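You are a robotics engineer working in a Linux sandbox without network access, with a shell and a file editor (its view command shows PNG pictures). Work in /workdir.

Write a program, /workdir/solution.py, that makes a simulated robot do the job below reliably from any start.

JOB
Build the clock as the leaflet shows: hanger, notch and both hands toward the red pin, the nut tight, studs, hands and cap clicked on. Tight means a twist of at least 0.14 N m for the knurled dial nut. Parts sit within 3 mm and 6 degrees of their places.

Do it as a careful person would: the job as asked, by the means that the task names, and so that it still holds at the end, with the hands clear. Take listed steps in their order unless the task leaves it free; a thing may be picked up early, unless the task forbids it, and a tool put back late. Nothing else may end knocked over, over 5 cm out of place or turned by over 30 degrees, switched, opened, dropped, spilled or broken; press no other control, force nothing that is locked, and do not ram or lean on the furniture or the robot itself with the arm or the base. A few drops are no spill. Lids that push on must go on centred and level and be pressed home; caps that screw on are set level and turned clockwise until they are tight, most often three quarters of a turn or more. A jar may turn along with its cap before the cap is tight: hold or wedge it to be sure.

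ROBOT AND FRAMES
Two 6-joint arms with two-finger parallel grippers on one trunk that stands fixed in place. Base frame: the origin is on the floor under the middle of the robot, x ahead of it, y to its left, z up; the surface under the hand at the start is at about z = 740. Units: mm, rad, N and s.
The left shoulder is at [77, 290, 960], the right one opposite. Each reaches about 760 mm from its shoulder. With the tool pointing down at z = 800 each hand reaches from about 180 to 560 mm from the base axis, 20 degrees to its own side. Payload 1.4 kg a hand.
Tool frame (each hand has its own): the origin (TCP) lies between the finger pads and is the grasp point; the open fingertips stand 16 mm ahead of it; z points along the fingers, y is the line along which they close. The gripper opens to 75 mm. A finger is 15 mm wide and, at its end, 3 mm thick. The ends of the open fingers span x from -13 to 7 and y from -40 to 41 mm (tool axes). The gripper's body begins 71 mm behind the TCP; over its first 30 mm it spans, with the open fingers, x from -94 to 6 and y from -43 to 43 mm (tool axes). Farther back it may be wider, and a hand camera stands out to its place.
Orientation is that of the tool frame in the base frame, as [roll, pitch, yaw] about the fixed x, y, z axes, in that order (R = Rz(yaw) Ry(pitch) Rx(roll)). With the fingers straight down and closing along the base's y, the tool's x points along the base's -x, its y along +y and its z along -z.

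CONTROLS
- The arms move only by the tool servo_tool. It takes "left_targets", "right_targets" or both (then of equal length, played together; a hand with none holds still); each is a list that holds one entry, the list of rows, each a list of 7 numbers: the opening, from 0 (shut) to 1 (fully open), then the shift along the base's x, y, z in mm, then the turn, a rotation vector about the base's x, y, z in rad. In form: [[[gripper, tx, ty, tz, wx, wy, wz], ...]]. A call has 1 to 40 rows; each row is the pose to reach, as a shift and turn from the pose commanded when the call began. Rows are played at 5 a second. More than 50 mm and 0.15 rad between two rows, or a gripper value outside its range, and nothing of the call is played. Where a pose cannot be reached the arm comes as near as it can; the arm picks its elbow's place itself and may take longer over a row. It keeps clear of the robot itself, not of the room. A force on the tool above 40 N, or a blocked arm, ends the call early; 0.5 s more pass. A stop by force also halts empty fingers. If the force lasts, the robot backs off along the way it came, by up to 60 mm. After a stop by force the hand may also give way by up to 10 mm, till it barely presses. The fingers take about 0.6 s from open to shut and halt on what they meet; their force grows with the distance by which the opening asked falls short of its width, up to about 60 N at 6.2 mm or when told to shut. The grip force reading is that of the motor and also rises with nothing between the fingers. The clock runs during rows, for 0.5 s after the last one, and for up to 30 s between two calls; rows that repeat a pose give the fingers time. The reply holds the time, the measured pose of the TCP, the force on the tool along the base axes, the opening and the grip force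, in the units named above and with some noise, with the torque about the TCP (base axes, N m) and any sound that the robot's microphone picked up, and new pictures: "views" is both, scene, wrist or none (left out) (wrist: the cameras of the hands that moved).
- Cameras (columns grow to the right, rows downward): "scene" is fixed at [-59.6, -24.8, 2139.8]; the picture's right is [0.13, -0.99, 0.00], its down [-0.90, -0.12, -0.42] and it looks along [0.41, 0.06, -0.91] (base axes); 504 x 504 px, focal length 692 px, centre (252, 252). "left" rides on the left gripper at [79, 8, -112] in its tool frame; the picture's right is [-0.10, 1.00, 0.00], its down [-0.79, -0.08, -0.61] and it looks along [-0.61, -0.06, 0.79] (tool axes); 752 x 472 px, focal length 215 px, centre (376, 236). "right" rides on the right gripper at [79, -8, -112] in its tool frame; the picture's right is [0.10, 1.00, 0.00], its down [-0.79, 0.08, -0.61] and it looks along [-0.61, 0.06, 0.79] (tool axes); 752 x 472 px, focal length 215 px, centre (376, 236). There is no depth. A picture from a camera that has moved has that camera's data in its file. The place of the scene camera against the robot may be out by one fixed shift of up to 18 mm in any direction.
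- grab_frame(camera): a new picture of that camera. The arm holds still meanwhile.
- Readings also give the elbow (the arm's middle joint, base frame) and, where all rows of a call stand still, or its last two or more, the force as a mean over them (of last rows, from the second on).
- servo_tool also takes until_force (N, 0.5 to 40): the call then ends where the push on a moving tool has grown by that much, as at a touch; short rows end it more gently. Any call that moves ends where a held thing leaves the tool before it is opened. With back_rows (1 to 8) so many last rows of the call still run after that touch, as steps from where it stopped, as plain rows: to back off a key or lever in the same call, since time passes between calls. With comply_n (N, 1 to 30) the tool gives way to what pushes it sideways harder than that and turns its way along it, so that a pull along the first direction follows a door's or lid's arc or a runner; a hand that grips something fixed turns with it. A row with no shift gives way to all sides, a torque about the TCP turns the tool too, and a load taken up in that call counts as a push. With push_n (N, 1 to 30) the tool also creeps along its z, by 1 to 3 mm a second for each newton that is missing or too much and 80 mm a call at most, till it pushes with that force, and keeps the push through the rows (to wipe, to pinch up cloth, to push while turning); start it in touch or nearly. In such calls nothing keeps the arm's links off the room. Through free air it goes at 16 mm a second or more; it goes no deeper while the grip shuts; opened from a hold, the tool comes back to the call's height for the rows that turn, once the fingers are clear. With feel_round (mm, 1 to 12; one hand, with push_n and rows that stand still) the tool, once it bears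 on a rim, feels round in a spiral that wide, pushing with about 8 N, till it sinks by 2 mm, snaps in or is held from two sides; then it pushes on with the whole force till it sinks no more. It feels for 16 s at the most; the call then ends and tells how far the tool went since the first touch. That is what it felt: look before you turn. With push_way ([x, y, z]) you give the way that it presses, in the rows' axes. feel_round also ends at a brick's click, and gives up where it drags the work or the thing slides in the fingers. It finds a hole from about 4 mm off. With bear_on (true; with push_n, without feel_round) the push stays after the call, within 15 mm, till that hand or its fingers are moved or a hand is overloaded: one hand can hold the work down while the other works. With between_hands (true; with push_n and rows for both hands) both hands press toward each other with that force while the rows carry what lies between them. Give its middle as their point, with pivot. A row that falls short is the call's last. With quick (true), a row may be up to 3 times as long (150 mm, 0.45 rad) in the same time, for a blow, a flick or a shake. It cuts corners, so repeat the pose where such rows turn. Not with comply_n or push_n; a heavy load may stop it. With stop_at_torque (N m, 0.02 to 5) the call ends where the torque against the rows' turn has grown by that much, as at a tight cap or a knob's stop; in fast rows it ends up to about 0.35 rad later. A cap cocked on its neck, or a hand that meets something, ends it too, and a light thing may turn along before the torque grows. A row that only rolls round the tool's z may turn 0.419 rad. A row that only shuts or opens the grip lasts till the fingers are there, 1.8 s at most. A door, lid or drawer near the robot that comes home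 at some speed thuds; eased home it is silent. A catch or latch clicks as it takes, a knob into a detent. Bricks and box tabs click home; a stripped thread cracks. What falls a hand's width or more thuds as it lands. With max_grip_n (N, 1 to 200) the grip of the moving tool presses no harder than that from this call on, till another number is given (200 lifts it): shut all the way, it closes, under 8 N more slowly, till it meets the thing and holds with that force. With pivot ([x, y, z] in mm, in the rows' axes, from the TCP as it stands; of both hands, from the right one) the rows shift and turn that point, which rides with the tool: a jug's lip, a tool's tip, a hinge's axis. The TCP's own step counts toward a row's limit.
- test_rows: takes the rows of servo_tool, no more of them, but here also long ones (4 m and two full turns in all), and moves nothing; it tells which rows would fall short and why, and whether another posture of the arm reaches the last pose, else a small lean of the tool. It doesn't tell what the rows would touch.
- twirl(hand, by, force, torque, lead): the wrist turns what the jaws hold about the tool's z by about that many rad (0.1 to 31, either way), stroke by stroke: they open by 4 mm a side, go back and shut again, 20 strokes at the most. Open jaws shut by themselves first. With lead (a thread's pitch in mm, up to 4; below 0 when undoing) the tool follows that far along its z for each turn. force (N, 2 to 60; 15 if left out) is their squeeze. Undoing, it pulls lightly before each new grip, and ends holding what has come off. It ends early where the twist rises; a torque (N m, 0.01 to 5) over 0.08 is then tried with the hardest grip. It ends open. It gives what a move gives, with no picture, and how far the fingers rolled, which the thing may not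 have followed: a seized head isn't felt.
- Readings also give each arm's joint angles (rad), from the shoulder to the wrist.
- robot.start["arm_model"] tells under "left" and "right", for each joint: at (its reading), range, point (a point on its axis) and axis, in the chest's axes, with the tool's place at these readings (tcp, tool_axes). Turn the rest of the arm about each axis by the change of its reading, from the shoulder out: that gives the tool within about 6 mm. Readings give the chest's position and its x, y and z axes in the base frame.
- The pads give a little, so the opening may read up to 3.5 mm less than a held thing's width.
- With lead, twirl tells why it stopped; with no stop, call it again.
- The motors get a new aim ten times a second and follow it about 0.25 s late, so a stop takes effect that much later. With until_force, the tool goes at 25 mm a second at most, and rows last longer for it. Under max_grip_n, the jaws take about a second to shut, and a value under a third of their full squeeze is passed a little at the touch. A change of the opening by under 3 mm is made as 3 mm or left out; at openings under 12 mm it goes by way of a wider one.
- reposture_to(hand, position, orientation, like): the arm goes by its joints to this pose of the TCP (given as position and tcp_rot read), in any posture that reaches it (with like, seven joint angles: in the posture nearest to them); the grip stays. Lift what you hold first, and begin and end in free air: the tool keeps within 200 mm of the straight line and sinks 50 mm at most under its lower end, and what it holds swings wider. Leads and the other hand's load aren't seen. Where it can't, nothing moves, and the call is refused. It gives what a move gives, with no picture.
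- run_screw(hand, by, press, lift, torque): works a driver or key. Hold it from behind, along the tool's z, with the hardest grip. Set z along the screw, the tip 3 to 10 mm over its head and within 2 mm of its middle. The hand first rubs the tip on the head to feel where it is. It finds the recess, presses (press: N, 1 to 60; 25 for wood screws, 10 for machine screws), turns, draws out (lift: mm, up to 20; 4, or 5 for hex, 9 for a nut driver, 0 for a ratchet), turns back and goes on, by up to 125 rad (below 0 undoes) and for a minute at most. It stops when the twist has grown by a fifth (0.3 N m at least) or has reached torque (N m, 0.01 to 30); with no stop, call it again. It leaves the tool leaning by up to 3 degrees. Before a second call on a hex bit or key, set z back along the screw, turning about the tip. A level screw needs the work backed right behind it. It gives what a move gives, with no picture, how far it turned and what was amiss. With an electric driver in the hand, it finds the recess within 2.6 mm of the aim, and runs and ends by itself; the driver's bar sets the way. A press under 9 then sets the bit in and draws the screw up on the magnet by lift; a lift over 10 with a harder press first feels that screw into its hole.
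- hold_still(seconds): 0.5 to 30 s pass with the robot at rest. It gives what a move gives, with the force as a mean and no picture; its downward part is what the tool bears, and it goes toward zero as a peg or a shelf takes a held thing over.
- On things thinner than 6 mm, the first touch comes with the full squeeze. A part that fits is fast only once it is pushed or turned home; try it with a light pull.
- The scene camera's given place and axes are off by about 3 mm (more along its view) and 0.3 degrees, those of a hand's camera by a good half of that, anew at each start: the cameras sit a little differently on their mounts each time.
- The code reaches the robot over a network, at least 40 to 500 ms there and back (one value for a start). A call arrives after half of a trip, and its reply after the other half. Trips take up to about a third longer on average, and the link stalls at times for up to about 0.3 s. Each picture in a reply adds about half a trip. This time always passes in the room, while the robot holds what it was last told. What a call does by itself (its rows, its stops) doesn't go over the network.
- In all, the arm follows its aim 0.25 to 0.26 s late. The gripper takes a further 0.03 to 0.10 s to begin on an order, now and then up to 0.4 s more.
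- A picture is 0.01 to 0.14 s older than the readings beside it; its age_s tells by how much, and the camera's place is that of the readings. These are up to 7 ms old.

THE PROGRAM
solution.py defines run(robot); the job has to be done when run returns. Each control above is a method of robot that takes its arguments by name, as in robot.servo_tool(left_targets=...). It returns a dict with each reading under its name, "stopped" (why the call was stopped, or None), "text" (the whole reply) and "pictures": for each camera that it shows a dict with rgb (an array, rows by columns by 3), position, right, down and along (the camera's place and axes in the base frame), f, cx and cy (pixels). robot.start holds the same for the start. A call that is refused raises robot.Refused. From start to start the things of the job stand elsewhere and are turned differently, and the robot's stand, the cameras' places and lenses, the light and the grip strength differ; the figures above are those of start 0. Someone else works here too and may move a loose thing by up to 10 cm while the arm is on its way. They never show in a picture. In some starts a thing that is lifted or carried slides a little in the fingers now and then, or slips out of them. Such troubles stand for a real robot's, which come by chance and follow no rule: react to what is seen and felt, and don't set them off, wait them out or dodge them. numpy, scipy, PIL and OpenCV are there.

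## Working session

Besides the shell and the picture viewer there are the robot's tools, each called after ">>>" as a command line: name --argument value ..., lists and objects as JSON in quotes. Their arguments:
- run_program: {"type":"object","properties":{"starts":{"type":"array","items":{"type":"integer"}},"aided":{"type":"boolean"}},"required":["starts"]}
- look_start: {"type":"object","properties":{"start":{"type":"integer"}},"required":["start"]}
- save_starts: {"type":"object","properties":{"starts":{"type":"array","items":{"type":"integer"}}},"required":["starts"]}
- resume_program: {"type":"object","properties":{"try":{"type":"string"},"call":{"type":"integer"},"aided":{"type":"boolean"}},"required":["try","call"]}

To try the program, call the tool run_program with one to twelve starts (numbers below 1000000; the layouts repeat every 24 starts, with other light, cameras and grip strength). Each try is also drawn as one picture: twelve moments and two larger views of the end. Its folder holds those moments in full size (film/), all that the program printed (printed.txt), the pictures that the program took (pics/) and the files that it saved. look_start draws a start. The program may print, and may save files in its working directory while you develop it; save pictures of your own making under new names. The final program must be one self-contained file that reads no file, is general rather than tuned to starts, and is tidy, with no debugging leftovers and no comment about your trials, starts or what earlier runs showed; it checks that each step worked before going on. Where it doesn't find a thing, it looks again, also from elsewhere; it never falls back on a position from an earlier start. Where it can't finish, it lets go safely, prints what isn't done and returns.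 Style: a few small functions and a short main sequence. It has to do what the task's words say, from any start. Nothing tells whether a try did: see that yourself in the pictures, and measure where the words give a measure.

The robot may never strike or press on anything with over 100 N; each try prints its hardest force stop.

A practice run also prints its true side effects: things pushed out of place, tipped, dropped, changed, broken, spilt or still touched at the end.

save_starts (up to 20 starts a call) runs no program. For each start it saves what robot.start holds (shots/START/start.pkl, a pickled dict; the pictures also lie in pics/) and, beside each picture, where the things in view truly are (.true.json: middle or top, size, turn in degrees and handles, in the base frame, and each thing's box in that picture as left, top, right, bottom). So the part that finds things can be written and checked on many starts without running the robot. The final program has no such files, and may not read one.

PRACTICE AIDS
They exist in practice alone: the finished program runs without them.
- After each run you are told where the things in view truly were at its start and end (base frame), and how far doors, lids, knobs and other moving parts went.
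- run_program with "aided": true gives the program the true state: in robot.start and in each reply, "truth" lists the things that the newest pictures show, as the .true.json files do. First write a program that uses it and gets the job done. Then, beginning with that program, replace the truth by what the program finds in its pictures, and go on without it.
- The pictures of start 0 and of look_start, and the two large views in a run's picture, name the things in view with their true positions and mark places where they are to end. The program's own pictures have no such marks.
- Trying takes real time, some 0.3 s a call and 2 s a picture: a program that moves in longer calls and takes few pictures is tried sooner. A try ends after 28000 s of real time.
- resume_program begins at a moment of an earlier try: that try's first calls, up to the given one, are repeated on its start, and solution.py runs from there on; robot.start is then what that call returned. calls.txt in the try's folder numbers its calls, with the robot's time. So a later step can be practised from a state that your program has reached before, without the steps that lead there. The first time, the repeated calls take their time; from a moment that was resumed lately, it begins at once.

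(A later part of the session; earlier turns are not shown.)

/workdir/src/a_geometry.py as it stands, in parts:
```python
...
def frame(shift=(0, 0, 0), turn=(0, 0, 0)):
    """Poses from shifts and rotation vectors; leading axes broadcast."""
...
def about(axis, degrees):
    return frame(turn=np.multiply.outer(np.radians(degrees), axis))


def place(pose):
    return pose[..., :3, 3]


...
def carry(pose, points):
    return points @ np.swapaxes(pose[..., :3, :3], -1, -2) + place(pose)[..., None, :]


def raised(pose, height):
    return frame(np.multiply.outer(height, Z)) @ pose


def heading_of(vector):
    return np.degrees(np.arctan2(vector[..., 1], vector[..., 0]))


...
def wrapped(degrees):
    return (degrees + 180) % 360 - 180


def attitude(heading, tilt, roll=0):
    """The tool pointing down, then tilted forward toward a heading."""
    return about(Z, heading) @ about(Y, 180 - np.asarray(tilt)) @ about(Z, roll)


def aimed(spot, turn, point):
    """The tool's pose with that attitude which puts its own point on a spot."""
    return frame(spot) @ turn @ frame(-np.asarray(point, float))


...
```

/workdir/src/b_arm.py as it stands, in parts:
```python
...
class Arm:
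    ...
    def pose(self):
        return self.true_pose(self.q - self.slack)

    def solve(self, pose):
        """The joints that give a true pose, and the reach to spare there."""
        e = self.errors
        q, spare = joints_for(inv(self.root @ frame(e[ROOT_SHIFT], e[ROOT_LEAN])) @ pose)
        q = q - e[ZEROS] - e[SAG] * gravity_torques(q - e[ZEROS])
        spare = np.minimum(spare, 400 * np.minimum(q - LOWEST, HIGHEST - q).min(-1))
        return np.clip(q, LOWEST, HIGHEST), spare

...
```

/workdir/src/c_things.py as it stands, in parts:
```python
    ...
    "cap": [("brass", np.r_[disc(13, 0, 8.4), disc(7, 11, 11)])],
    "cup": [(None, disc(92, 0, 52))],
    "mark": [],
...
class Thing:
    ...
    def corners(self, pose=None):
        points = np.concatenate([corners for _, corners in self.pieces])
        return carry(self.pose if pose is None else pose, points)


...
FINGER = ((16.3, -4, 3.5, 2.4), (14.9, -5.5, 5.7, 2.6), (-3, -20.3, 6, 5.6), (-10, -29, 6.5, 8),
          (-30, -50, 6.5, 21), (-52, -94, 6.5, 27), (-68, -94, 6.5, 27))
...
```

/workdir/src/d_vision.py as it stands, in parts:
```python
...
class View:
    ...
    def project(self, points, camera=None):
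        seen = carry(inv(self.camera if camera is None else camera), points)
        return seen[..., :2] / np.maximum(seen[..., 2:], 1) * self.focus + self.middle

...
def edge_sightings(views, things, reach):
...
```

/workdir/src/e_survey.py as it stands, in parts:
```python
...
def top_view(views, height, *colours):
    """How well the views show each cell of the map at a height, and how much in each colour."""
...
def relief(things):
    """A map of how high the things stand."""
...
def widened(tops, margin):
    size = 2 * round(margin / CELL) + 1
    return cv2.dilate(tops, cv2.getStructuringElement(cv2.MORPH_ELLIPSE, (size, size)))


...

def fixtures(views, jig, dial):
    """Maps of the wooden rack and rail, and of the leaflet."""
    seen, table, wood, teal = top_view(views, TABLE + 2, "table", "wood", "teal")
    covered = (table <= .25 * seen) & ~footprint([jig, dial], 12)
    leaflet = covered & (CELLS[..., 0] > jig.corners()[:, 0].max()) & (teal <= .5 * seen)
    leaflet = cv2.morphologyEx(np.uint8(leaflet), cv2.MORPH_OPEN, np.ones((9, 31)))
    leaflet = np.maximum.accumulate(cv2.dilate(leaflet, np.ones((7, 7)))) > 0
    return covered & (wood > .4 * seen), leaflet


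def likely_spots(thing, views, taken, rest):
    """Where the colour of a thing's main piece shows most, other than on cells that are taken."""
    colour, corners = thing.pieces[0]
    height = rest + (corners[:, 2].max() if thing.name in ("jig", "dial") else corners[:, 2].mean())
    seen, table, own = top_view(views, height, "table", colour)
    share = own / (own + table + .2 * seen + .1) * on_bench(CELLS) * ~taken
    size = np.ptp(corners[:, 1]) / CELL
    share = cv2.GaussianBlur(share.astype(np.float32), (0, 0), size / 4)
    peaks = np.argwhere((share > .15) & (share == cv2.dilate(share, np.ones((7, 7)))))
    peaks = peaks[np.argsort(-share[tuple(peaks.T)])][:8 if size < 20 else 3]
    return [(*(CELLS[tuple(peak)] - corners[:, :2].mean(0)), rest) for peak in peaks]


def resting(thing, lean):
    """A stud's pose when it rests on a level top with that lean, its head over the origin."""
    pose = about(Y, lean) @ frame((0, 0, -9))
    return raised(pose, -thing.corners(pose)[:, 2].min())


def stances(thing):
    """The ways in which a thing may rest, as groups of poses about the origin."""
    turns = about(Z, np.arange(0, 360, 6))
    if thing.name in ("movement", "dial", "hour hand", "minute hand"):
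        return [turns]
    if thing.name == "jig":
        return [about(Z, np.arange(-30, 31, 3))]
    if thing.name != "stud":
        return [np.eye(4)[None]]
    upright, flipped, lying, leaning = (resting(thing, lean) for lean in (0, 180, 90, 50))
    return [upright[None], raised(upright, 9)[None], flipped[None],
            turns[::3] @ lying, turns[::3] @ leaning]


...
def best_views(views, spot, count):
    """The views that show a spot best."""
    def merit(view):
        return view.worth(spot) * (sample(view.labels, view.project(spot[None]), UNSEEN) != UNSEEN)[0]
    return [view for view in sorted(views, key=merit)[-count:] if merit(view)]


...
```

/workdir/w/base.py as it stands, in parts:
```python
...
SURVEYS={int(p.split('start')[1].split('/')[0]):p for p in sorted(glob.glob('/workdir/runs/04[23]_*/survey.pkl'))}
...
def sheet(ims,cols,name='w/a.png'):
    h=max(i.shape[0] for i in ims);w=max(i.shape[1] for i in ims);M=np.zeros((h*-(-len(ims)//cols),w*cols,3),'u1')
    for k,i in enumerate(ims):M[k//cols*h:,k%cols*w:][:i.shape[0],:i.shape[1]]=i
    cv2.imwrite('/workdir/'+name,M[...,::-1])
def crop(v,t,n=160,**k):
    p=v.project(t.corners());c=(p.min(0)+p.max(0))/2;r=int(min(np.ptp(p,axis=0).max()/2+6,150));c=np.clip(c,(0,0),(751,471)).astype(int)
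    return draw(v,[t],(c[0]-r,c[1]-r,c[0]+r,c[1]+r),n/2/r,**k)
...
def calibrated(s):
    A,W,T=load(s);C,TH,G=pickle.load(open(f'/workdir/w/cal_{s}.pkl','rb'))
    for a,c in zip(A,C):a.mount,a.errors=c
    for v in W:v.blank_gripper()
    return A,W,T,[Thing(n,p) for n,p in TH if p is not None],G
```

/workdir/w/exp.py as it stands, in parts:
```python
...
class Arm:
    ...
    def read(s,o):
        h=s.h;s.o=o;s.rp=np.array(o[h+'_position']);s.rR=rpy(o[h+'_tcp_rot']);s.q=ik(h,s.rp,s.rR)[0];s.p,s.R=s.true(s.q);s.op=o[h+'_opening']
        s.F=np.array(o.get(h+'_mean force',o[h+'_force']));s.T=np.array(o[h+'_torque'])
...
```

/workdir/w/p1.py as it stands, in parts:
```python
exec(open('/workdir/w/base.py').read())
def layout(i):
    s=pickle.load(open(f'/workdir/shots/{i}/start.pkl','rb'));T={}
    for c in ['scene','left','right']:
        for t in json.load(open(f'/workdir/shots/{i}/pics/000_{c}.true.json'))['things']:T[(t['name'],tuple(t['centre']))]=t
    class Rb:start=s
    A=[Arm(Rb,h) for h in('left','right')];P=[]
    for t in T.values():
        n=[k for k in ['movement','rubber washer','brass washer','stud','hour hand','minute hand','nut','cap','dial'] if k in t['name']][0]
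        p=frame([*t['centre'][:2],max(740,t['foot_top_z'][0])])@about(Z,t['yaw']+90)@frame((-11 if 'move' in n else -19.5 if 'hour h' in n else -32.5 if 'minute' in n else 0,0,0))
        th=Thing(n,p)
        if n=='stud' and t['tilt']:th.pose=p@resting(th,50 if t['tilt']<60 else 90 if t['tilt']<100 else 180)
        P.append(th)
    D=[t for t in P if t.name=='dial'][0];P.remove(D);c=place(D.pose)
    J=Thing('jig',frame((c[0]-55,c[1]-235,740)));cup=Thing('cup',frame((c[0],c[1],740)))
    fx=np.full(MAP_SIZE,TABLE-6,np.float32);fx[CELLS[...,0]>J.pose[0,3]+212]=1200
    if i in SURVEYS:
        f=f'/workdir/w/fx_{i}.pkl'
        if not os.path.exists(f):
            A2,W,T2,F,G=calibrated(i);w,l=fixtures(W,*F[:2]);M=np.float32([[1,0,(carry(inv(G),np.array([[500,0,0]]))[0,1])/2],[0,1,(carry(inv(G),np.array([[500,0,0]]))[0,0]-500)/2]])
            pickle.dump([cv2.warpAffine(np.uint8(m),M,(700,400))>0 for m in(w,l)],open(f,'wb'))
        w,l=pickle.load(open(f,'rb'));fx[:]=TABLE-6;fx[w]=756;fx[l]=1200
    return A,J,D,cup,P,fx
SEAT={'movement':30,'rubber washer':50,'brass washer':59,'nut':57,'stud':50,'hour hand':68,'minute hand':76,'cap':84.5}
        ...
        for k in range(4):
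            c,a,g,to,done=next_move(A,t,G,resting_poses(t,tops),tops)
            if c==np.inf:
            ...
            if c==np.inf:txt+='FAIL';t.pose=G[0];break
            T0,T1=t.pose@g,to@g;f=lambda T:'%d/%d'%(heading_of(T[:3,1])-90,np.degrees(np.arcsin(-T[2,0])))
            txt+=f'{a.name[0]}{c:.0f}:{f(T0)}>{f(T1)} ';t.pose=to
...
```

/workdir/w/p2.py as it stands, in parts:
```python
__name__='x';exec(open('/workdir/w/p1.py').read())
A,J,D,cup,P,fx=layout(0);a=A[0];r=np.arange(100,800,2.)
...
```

View /workdir/w/a.png

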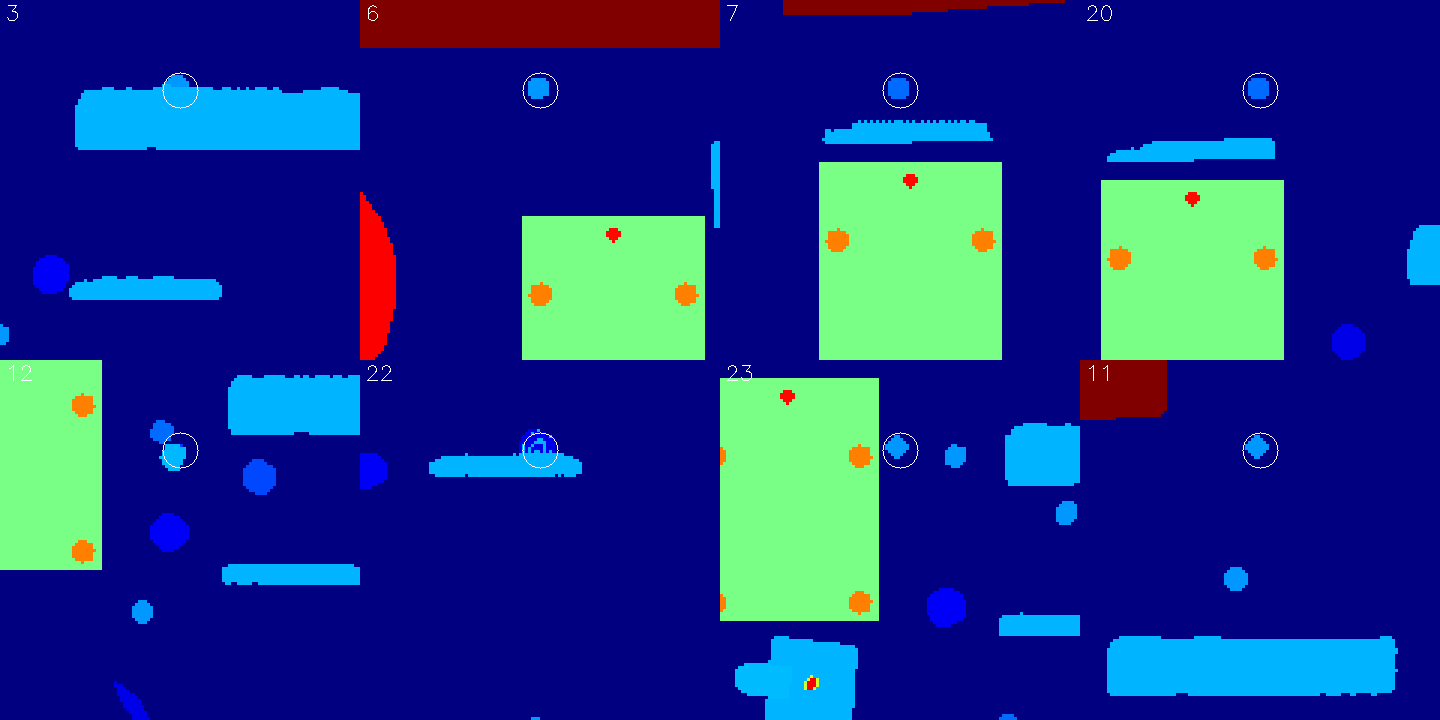

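```bash
cd /workdir; cat > w/p3.py <<'E'
exec(open('/workdir/w/base.py').read())
from scipy.optimize import minimize
ims=[]
for s in (3,22,12):
    A,W,T,F,G=calibrated(s);J=F[0].pose
    for name,x0 in(('rack',(43,-200,30,190,14)),('rail',(-70,-175,7,95,5))):
        mk=lambda x:Thing(name,J@frame((x[0],x[1],0)),[('wood',box((-x[2]/2,x[2]/2),(-x[3]/2,x[3]/2),(0,x[4])))])
        x=np.array(x0,float);V=best_views(W,place(mk(x).pose),8)
        for reach in(12,8,5,3,2):
            t=mk(x);S=edge_sightings(V,[t],reach);lo=np.array([x[2]/2,x[3]/2,x[4]])
            def res(y):return np.concatenate([((v.project(carry(mk(y).pose,p/lo*[y[2]/2,y[3]/2,y[4]]))-px)*n).sum(1) for v,_,p,n,px in S])
            from scipy.optimize import least_squares
            r=least_squares(res,x,loss='cauchy',f_scale=reach/3);x=r.x
        print(s,name,x,len(r.fun),np.median(abs(r.fun)).round(2),fit(mk(x),V,FLAT))
        t=mk(x);ims+=[crop(v,t,400,reach=0) for v in V[-2:]]
sheet(ims,4)
E
python w/p3.py
```

```text
Traceback (most recent call last):
  File "/workdir/w/p3.py", line 13, in <module>
    r=least_squares(res,x,loss='cauchy',f_scale=reach/3);x=r.x
  File "/workdir/w/p3.py", line 11, in res
    def res(y):return np.concatenate([((v.project(carry(mk(y).pose,p/lo*[y[2]/2,y[3]/2,y[4]]))-px)*n).sum(1) for v,_,p,n,px in S])
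                      ~~~~~~~~~~~~~~^^^^^^^^^^^^^^^^^^^^^^^^^^^^^^^^^^^^^^^^^^^^^^^^^^^^^^^^^^^^^^^^^^^^^^^^^^^^^^^^^^^^^^^^^^^^^^
ValueError: need at least one array to concatenate
```

View /workdir/w/a.png

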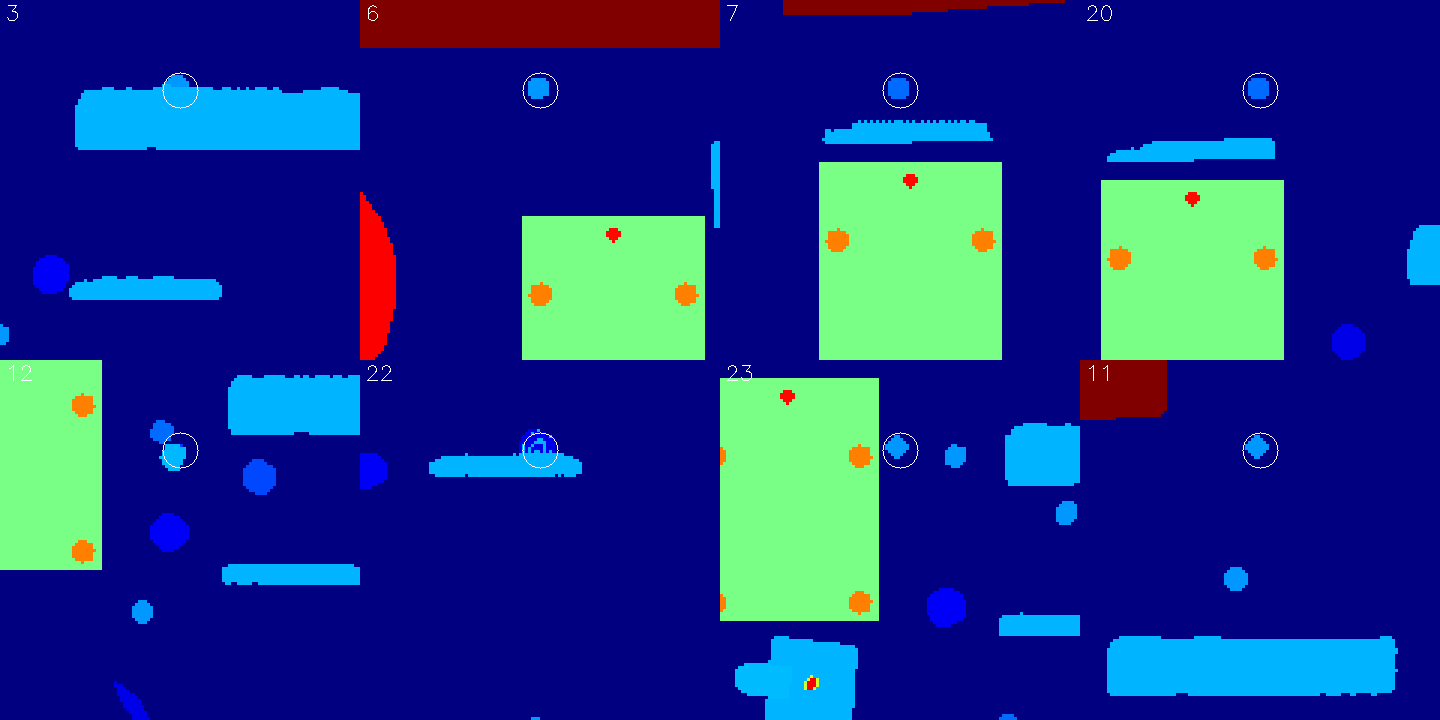

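```bash
cd /workdir; sed -i "s/(43,-200,30,190,14)/(47,-237,28,190,14)/;s/(-70,-175,7,95,5)/(-62,-189,7,98,6)/" w/p3.py; python w/p3.py 2>&1 | tail
```

```text
3 rack [  44.31 -241.17   28.12  189.73   14.15] 306 0.32 0.889516517672518
3 rail [ -66.49 -190.55    6.64   99.09   13.03] 253 0.25 0.8671252317204153
22 rack [  46.36 -240.76   28.85  190.65   13.1 ] 204 0.29 0.8777996405922052
22 rail [ -64.45 -190.56    7.98   98.77   11.01] 220 0.44 0.7204707655329409
12 rack [  44.35 -240.88   27.76  189.87   14.3 ] 318 0.4 0.8511702688657478
12 rail [ -66.46 -190.6     7.39   98.86   12.46] 255 0.27 0.8655082021512208
```

View /workdir/w/a.png

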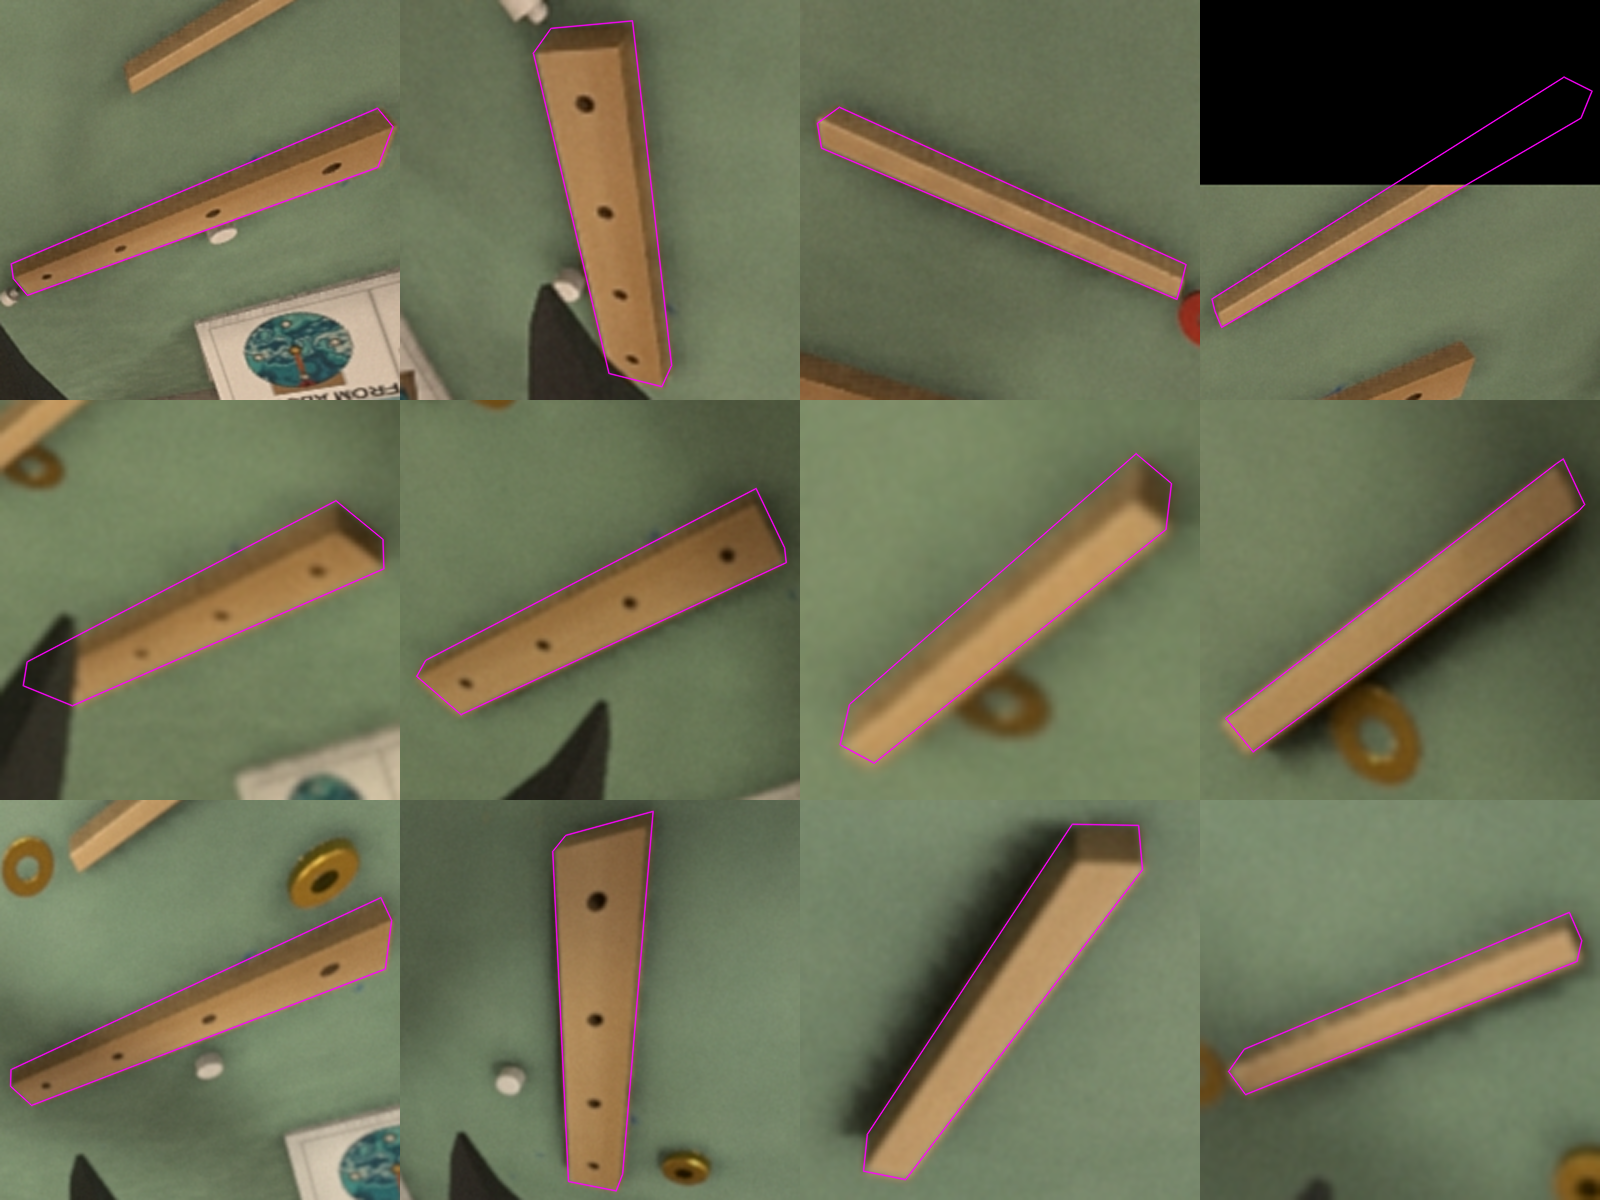

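```bash
cd /workdir; python - <<'E'
p='src/c_things.py';s=open(p).read()
s=s.replace('''    "cup": [''','''    "rack": [("wood", box((-14, 14), (-95, 95), (0, 14)))],
    "rail": [("wood", box((-3.8, 3.8), (-49.5, 49.5), (0, 12.3)))],
    "cup": [''')
open(p,'w').write(s)
p='src/e_survey.py';s=open(p).read()
a=s.index('def fixtures');b=s.index('def likely_spots')
s=s[:a]+'''def leaflet_map(views, jig):
    """The cells under and behind the leaflet, which stands beyond the jig."""
    seen, table, teal = top_view(views, TABLE + 2, "table", "teal")
    covered = (table <= .25 * seen) & (teal <= .5 * seen) & (CELLS[..., 0] > jig.pose[0, 3] + 150)
    covered = cv2.morphologyEx(np.uint8(covered), cv2.MORPH_OPEN, np.ones((9, 31)))
    return np.maximum.accumulate(widened(covered, 4)) > 0


'''+s[b:]
s=s.replace('''    size = np.ptp(corners[:, 1]) / CELL
    share = cv2.GaussianBlur(share.astype(np.float32), (0, 0), size / 4)
''','''    depth, width, _ = np.ptp(corners, axis=0) / CELL
    share = cv2.GaussianBlur(share.astype(np.float32), (0, 0), sigmaX=width / 4, sigmaY=depth / 4)
''').replace("[:8 if size < 20 else 3]","[:8 if width < 20 else 3]")
s=s.replace('''    if thing.name == "jig":
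        return [about(Z, np.arange(-30, 31, 3))]''','''    if thing.pieces[0][0] == "wood":
        return [about(Z, np.arange(-30, 31, 3))]''')
open(p,'w').write(s)
E
cat > src/f_planning.py <<'E'


# -------------------------------------------------------------------- planning

# How a part is taken: its width there, the height of the fingertips' middle on it, the squeeze.
GRIPS = {
    "movement": (8, 24, 60), "rubber washer": (24, 2.5, 4), "brass washer": (21.8, 2.5, 15),
    "nut": (21, 5.5, 60), "stud": (13.8, 11, 60), "hour hand": (13.8, 5.7, 60),
    "minute hand": (13.8, 5.7, 60), "cap": (13, 7, 60),
}
ROOM = 11                               # by which the fingers open wider than a part
HEADINGS, TILTS = np.arange(0, 360, 10), np.arange(-30, 61, 5)
TURNS = about(Z, HEADINGS)
TRUNK = Thing("trunk", np.eye(4), [(None, box((0, 165), (-400, 400), (0, 905)))])


def fingertip(tilt):
    """The middle of the fingertips' lower corner, in the tool's frame."""
    return np.multiply.outer(np.clip(tilt / 15, -1, 1), 3 * X) + 13.3 * Z


def square_grasps(thing):
    """Poses of the tool in a part's frame that close squarely across its axis, and their costs."""
    heading, tilt = box(HEADINGS, np.arange(-140, 220, 5) if thing.name == "stud" else TILTS).T
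    over_blade = thing.name.endswith("hand") * (abs(np.sin(np.radians(heading))) > .4)
    return aimed(GRIPS[thing.name][1] * Z, attitude(heading, tilt), fingertip(tilt)), 2 * over_blade


def rough_grasps(thing):
    """The same for grasps that only do to bring a part, as it lies, out into the open."""
    width, height, _ = GRIPS[thing.name]
    heading, tilt, roll = box(HEADINGS, TILTS, np.arange(-40, 41, 10)).T
    turns, spot = attitude(heading, tilt, roll), place(thing.pose @ frame(height * Z))
    dip = abs(turns[:, 2, 1]) * (width + ROOM + 5) / 2
    lift = np.maximum(thing.corners()[:, 2].min() + dip + 2.5 - spot[2], 0)
    return inv(thing.pose) @ raised(aimed(spot, turns, fingertip(tilt)), lift), abs(roll) / 3


def hand_points(width):
    """Points on the hand with its camera, and where its fingers pass as they close on a width."""
    depths, *section = np.array(FINGER[::-1]).T
    ball = box(*[(-1, -.4, .4, 1)] * 3)
    points = [box(np.linspace(-94, 6, 6), np.linspace(-44, 44, 5), (-64, -100)),
              17 * ball / norm(ball, axis=1)[:, None] + (79, 0, -112)]
    for z in (16.3, 14.9, 11, 6, 0, -7, -15, -25, -37, -52):
        low, high, thick = (np.interp(z, depths, values) for values in section)
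        across = np.linspace(width / 2, (width + ROOM) / 2 + thick, 3)
        points.append(box(np.linspace(low, high, 3 if z > -10 else 5), np.r_[across, -across], (z,)))
    return np.concatenate(points)


def sunk(points, tops):
    """How far each set of points reaches into what stands on a map."""
    cells = ((points[..., :2] - MAP_LOW) / CELL).round().astype(int).clip(0, np.subtract(MAP_SIZE, 1))
    return (tops[cells[..., 0], cells[..., 1]] - points[..., 2]).max(-1)


def effort(arm, tools, width, tops):
    """How awkward each pose of the tool is for an arm, infinite where it won't do."""
    q, spare = arm.solve(tools)
    spare = np.minimum(spare, arm.solve(raised(tools, 20))[1])
    can = np.flatnonzero(spare > 2)
    points = hand_points(width)
    points[points[:, 0] > 60] -= 8 * arm.side * -Y
    points = carry(tools[can], points)
    tilt = np.degrees(np.arcsin(-tools[can, 2, 0]))
    cost = np.full(len(tools), np.inf)
    cost[can] = 20 / spare[can] + ((tilt - 25) / 25) ** 2 + (q[can, 4:] ** 2).sum(1) / 4
    for margin, penalty in ((2, np.inf), (4, 2), (6, 1), (10, .5)):
        cost[can[sunk(points, widened(tops, margin)) > -1]] += penalty
    return cost


def efforts(arms, thing, grasps, poses, tops, slant):
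    """The effort of holding a part in each pose, by each arm and grasp whose fingers then close
    along a line with no more than that slant."""
    up = np.einsum("pi,gij->pgj", poses[:, 2, :3], grasps[:, :3, :3])
    which = np.nonzero((abs(up[..., 1]) < slant) & (up[..., 2] < -.49) & (up[..., 0] < .55))
    tools = poses[which[0]] @ grasps[which[1]]
    _, first, same = np.unique((tools.reshape(-1, 16) @ np.sqrt(np.arange(2, 18))).round(4),
                               return_index=True, return_inverse=True)
    table = np.full((len(poses), len(arms), len(grasps)), np.inf, np.float32)
    for k, arm in enumerate(arms):
        table[which[0], k, which[1]] = effort(arm, tools[first], GRIPS[thing.name][0], tops)[same]
    return table


def free_poses(thing, lying, tops, count):
    """Poses in which a part, lying in one of these ways, fits on free spots before both arms."""
    room = cv2.distanceTransform(np.uint8(tops < TABLE), cv2.DIST_L2, 5) * CELL
    merit = np.minimum(room, 60) - norm(CELLS - (370, 0), axis=-1) / 6 - 100 * (room < 25)
    poses = []
    for _ in range(count):
        spot = CELLS[np.unravel_index(merit.argmax(), MAP_SIZE)]
        merit[norm(CELLS - spot, axis=-1) < 70] = -np.inf
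        poses += [frame((*spot, TABLE)) @ TURNS @ way for way in lying]
    poses = np.concatenate(poses)
    return poses[sunk(thing.corners(poses) * (1, 1, 0) + TABLE * Z, widened(tops, 12)) < 0]


def next_move(arms, thing, goals, tops):
    """The first move of the easiest way to bring a part to one of the goals, if need be by way of
    free spots: (arm, grasp, where to, whether that is a goal), or None."""
    leans = (0, 50, 100, 180) if thing.name == "stud" else ()
    rests = free_poses(thing, [resting(thing, lean) for lean in leans] or [np.eye(4)], tops, 4)
    poses, (grasps, costs) = np.concatenate([goals, rests]), square_grasps(thing)
    now, then = (efforts(arms, thing, grasps, p, tops, .08) for p in (thing.pose[None], poses))
    left = np.r_[np.zeros(len(goals)), np.full(len(rests), np.inf)]
    for _ in range(3):
        onward = (then + left[:, None, None]).min(0) + costs
        left[len(goals):] = (then[len(goals):] + onward).min((1, 2)) + 4
    total = now + costs + then + left[:, None, None]
    target, arm, grasp = np.unravel_index(total.argmin(), total.shape)
    if total.min() < np.inf:
        return arms[arm], grasps[grasp], poses[target], target < len(goals), total.min()


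def move_aside(arms, thing, tops, tops_later):
    """The easiest move that brings a part, as it lies, to a free spot."""
    grasps, costs = rough_grasps(thing)
    now = efforts(arms, thing, grasps, thing.pose[None], tops, 1)[0] + costs
    best = np.argsort(now.min(0))[:30]
    lying = frame(-place(thing.pose) * (1, 1, 0) - thing.corners()[:, 2].min() * Z) @ thing.pose
    rests = free_poses(thing, [lying], tops_later, 3)
    total = now[:, best] + efforts(arms, thing, grasps[best], rests, np.maximum(tops, tops_later), 1)
    target, arm, grasp = np.unravel_index(total.argmin(), total.shape)
    if total.min() < np.inf:
        return arms[arm], grasps[best[grasp]], rests[target], False, total.min()
E
python - <<'E'
p='/workdir/w/p1.py';s=open(p).read()
a=s.index("    if i in SURVEYS:");b=s.index("    return A,J,D")
s=s[:a]+"    fx=np.maximum(fx,relief([Thing('rack',J.pose@frame((45,-240.7,0))),Thing('rail',J.pose@frame((-65.5,-190.5,0)))]))\n"+s[b:]
s=s.replace("TABLE-6","TABLE-4").replace("J.pose[0,3]+212","J.pose[0,3]+208")
a=s.index("            c,a,g,to,done=next_move");b=s.index("            T0,T1=")
s=s[:a]+'''            m=next_move(A,t,G,tops)
            if not m:
                m=move_aside(A,t,tops,tops);txt+='ROUGH '
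            if not m:
                tops2=np.maximum(fx,relief([TRUNK,J,cup,D]+[u for u in P if u is not t and u.pose[2,3]<760]))
                m=move_aside(A,t,tops2,tops);txt+='EARLY '
            if not m:txt+='FAIL';t.pose=G[0];break
            a,g,to,done,c=m
'''+s[b:]
s=s.replace("f=lambda T:'%d/%d'%(heading_of(T[:3,1])-90,np.degrees(np.arcsin(-T[2,0])))","f=lambda T:'%d/%d'%(wrapped(heading_of(T[:3,1])-90),np.degrees(np.arcsin(-T[2,0])))+(' R%d'%np.degrees(np.arcsin(T[2,1])) if abs(T[2,1])>.05 else '')")
open(p,'w').write(s)
E
python w/p1.py
```

```text
0 10s min[484 435] l8:110/30>-90/29 
1 11s nut[ 607 -251] r7:68/55>39/55 | min[656 214] l7:-9/34>-50/34 
2 12s nut[ 743 -293] ROUGH EARLY FAIL| stu[ 739 -244] ROUGH EARLY FAIL| hou[513 273] l10:-22/29>-110/29 r4:100/29>10/29 | min[667 145] l13:-3/40>-110/40 r5:120/29>0/29 
3 13s stu[ 635 -258] ROUGH r3:-50/34>39/34 l8:-153/-29>-30/60 | stu[ 643 -111] r7:16/34>50/34 l1:-50/34>-20/34 
4 10s hou[414 205] l7:81/25>-90/25 
5 10s stu[543 -36] r7:0/54>50/54 
6 11s 
7 19s stu[ 599 -244] r5:9/29>50/29 l0:-50/24>-10/25 | stu[ 638 -205] r6:-18/34>49/34 l1:-50/34>-10/34 | hou[454 488] l7:178/29>-59/29 | cap[720 158] ROUGH EARLY l6:-40/54>-50/54 l4:-49/29>-20/29 
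8 19s nut[ 720 -173] ROUGH EARLY FAIL| stu[581 -10] r23:66/35>10/35 r17:-20/-24>70/55 l7:-110/19>160/-29 l2:-20/0>-30/50 
9 11s hou[537 427] l9:39/25>-90/25 r5:90/34>20/34 | min[530 214] l6:178/49>-10/50 | cap[ 594 -138] r11:-48/29>30/29 
10 9s 
11 12s stu[ 767 -245] ROUGH EARLY FAIL| hou[464 123] l9:24/25>-100/25 r5:80/34>20/34 
12 15s stu[540 -62] ROUGH r6:59/49>50/49 l3:-42/55>-30/5 | cap[551 -51] r8:95/45>40/45 
13 16s stu[509 226] ROUGH EARLY l2:90/15>-50/15 l0:-52/25>-10/25 
14 10s hou[483 528] l9:71/25>-100/24 r5:90/34>20/34 | min[345 322] l7:88/24>-69/25 
15 14s stu[437  70] ROUGH EARLY l0:0/25>-50/25 l0:-49/25>-30/24 | hou[519 176] l7:-23/29>-50/29 | min[413  13] r9:17/40>90/40 l4:-90/29>0/29 
16 11s hou[435 150] l6:24/29>-59/29 
17 11s hou[481 329] l7:93/25>-90/25 | min[243 348] l7:-99/9>20/9 | cap[668 118] l8:-63/50>-20/50 
18 12s hou[645 297] l10:-9/29>-100/30 l4:40/24>-20/24 | min[530 479] l6:132/15>-20/15 | cap[435 126] ROUGH EARLY l0:0/29>-50/29 l4:-49/25>-20/25 
19 13s min[500 252] l11:-11/39>29/39 l5:-110/29>20/29 | cap[ 739 -190] r8:7/55>39/55 
20 11s mov[406 105] l6:-78/25>10/25 l1:-80/29>10/29 | cap[732  56] ROUGH EARLY FAIL
21 12s stu[ 558 -191] r10:92/15>50/54 r2:50/0>20/49 
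22 11s hou[547 171] l6:-24/45>-20/45 
23 13s stu[575  77] ROUGH EARLY r7:80/49>49/49 l0:-35/25>-20/25 
```

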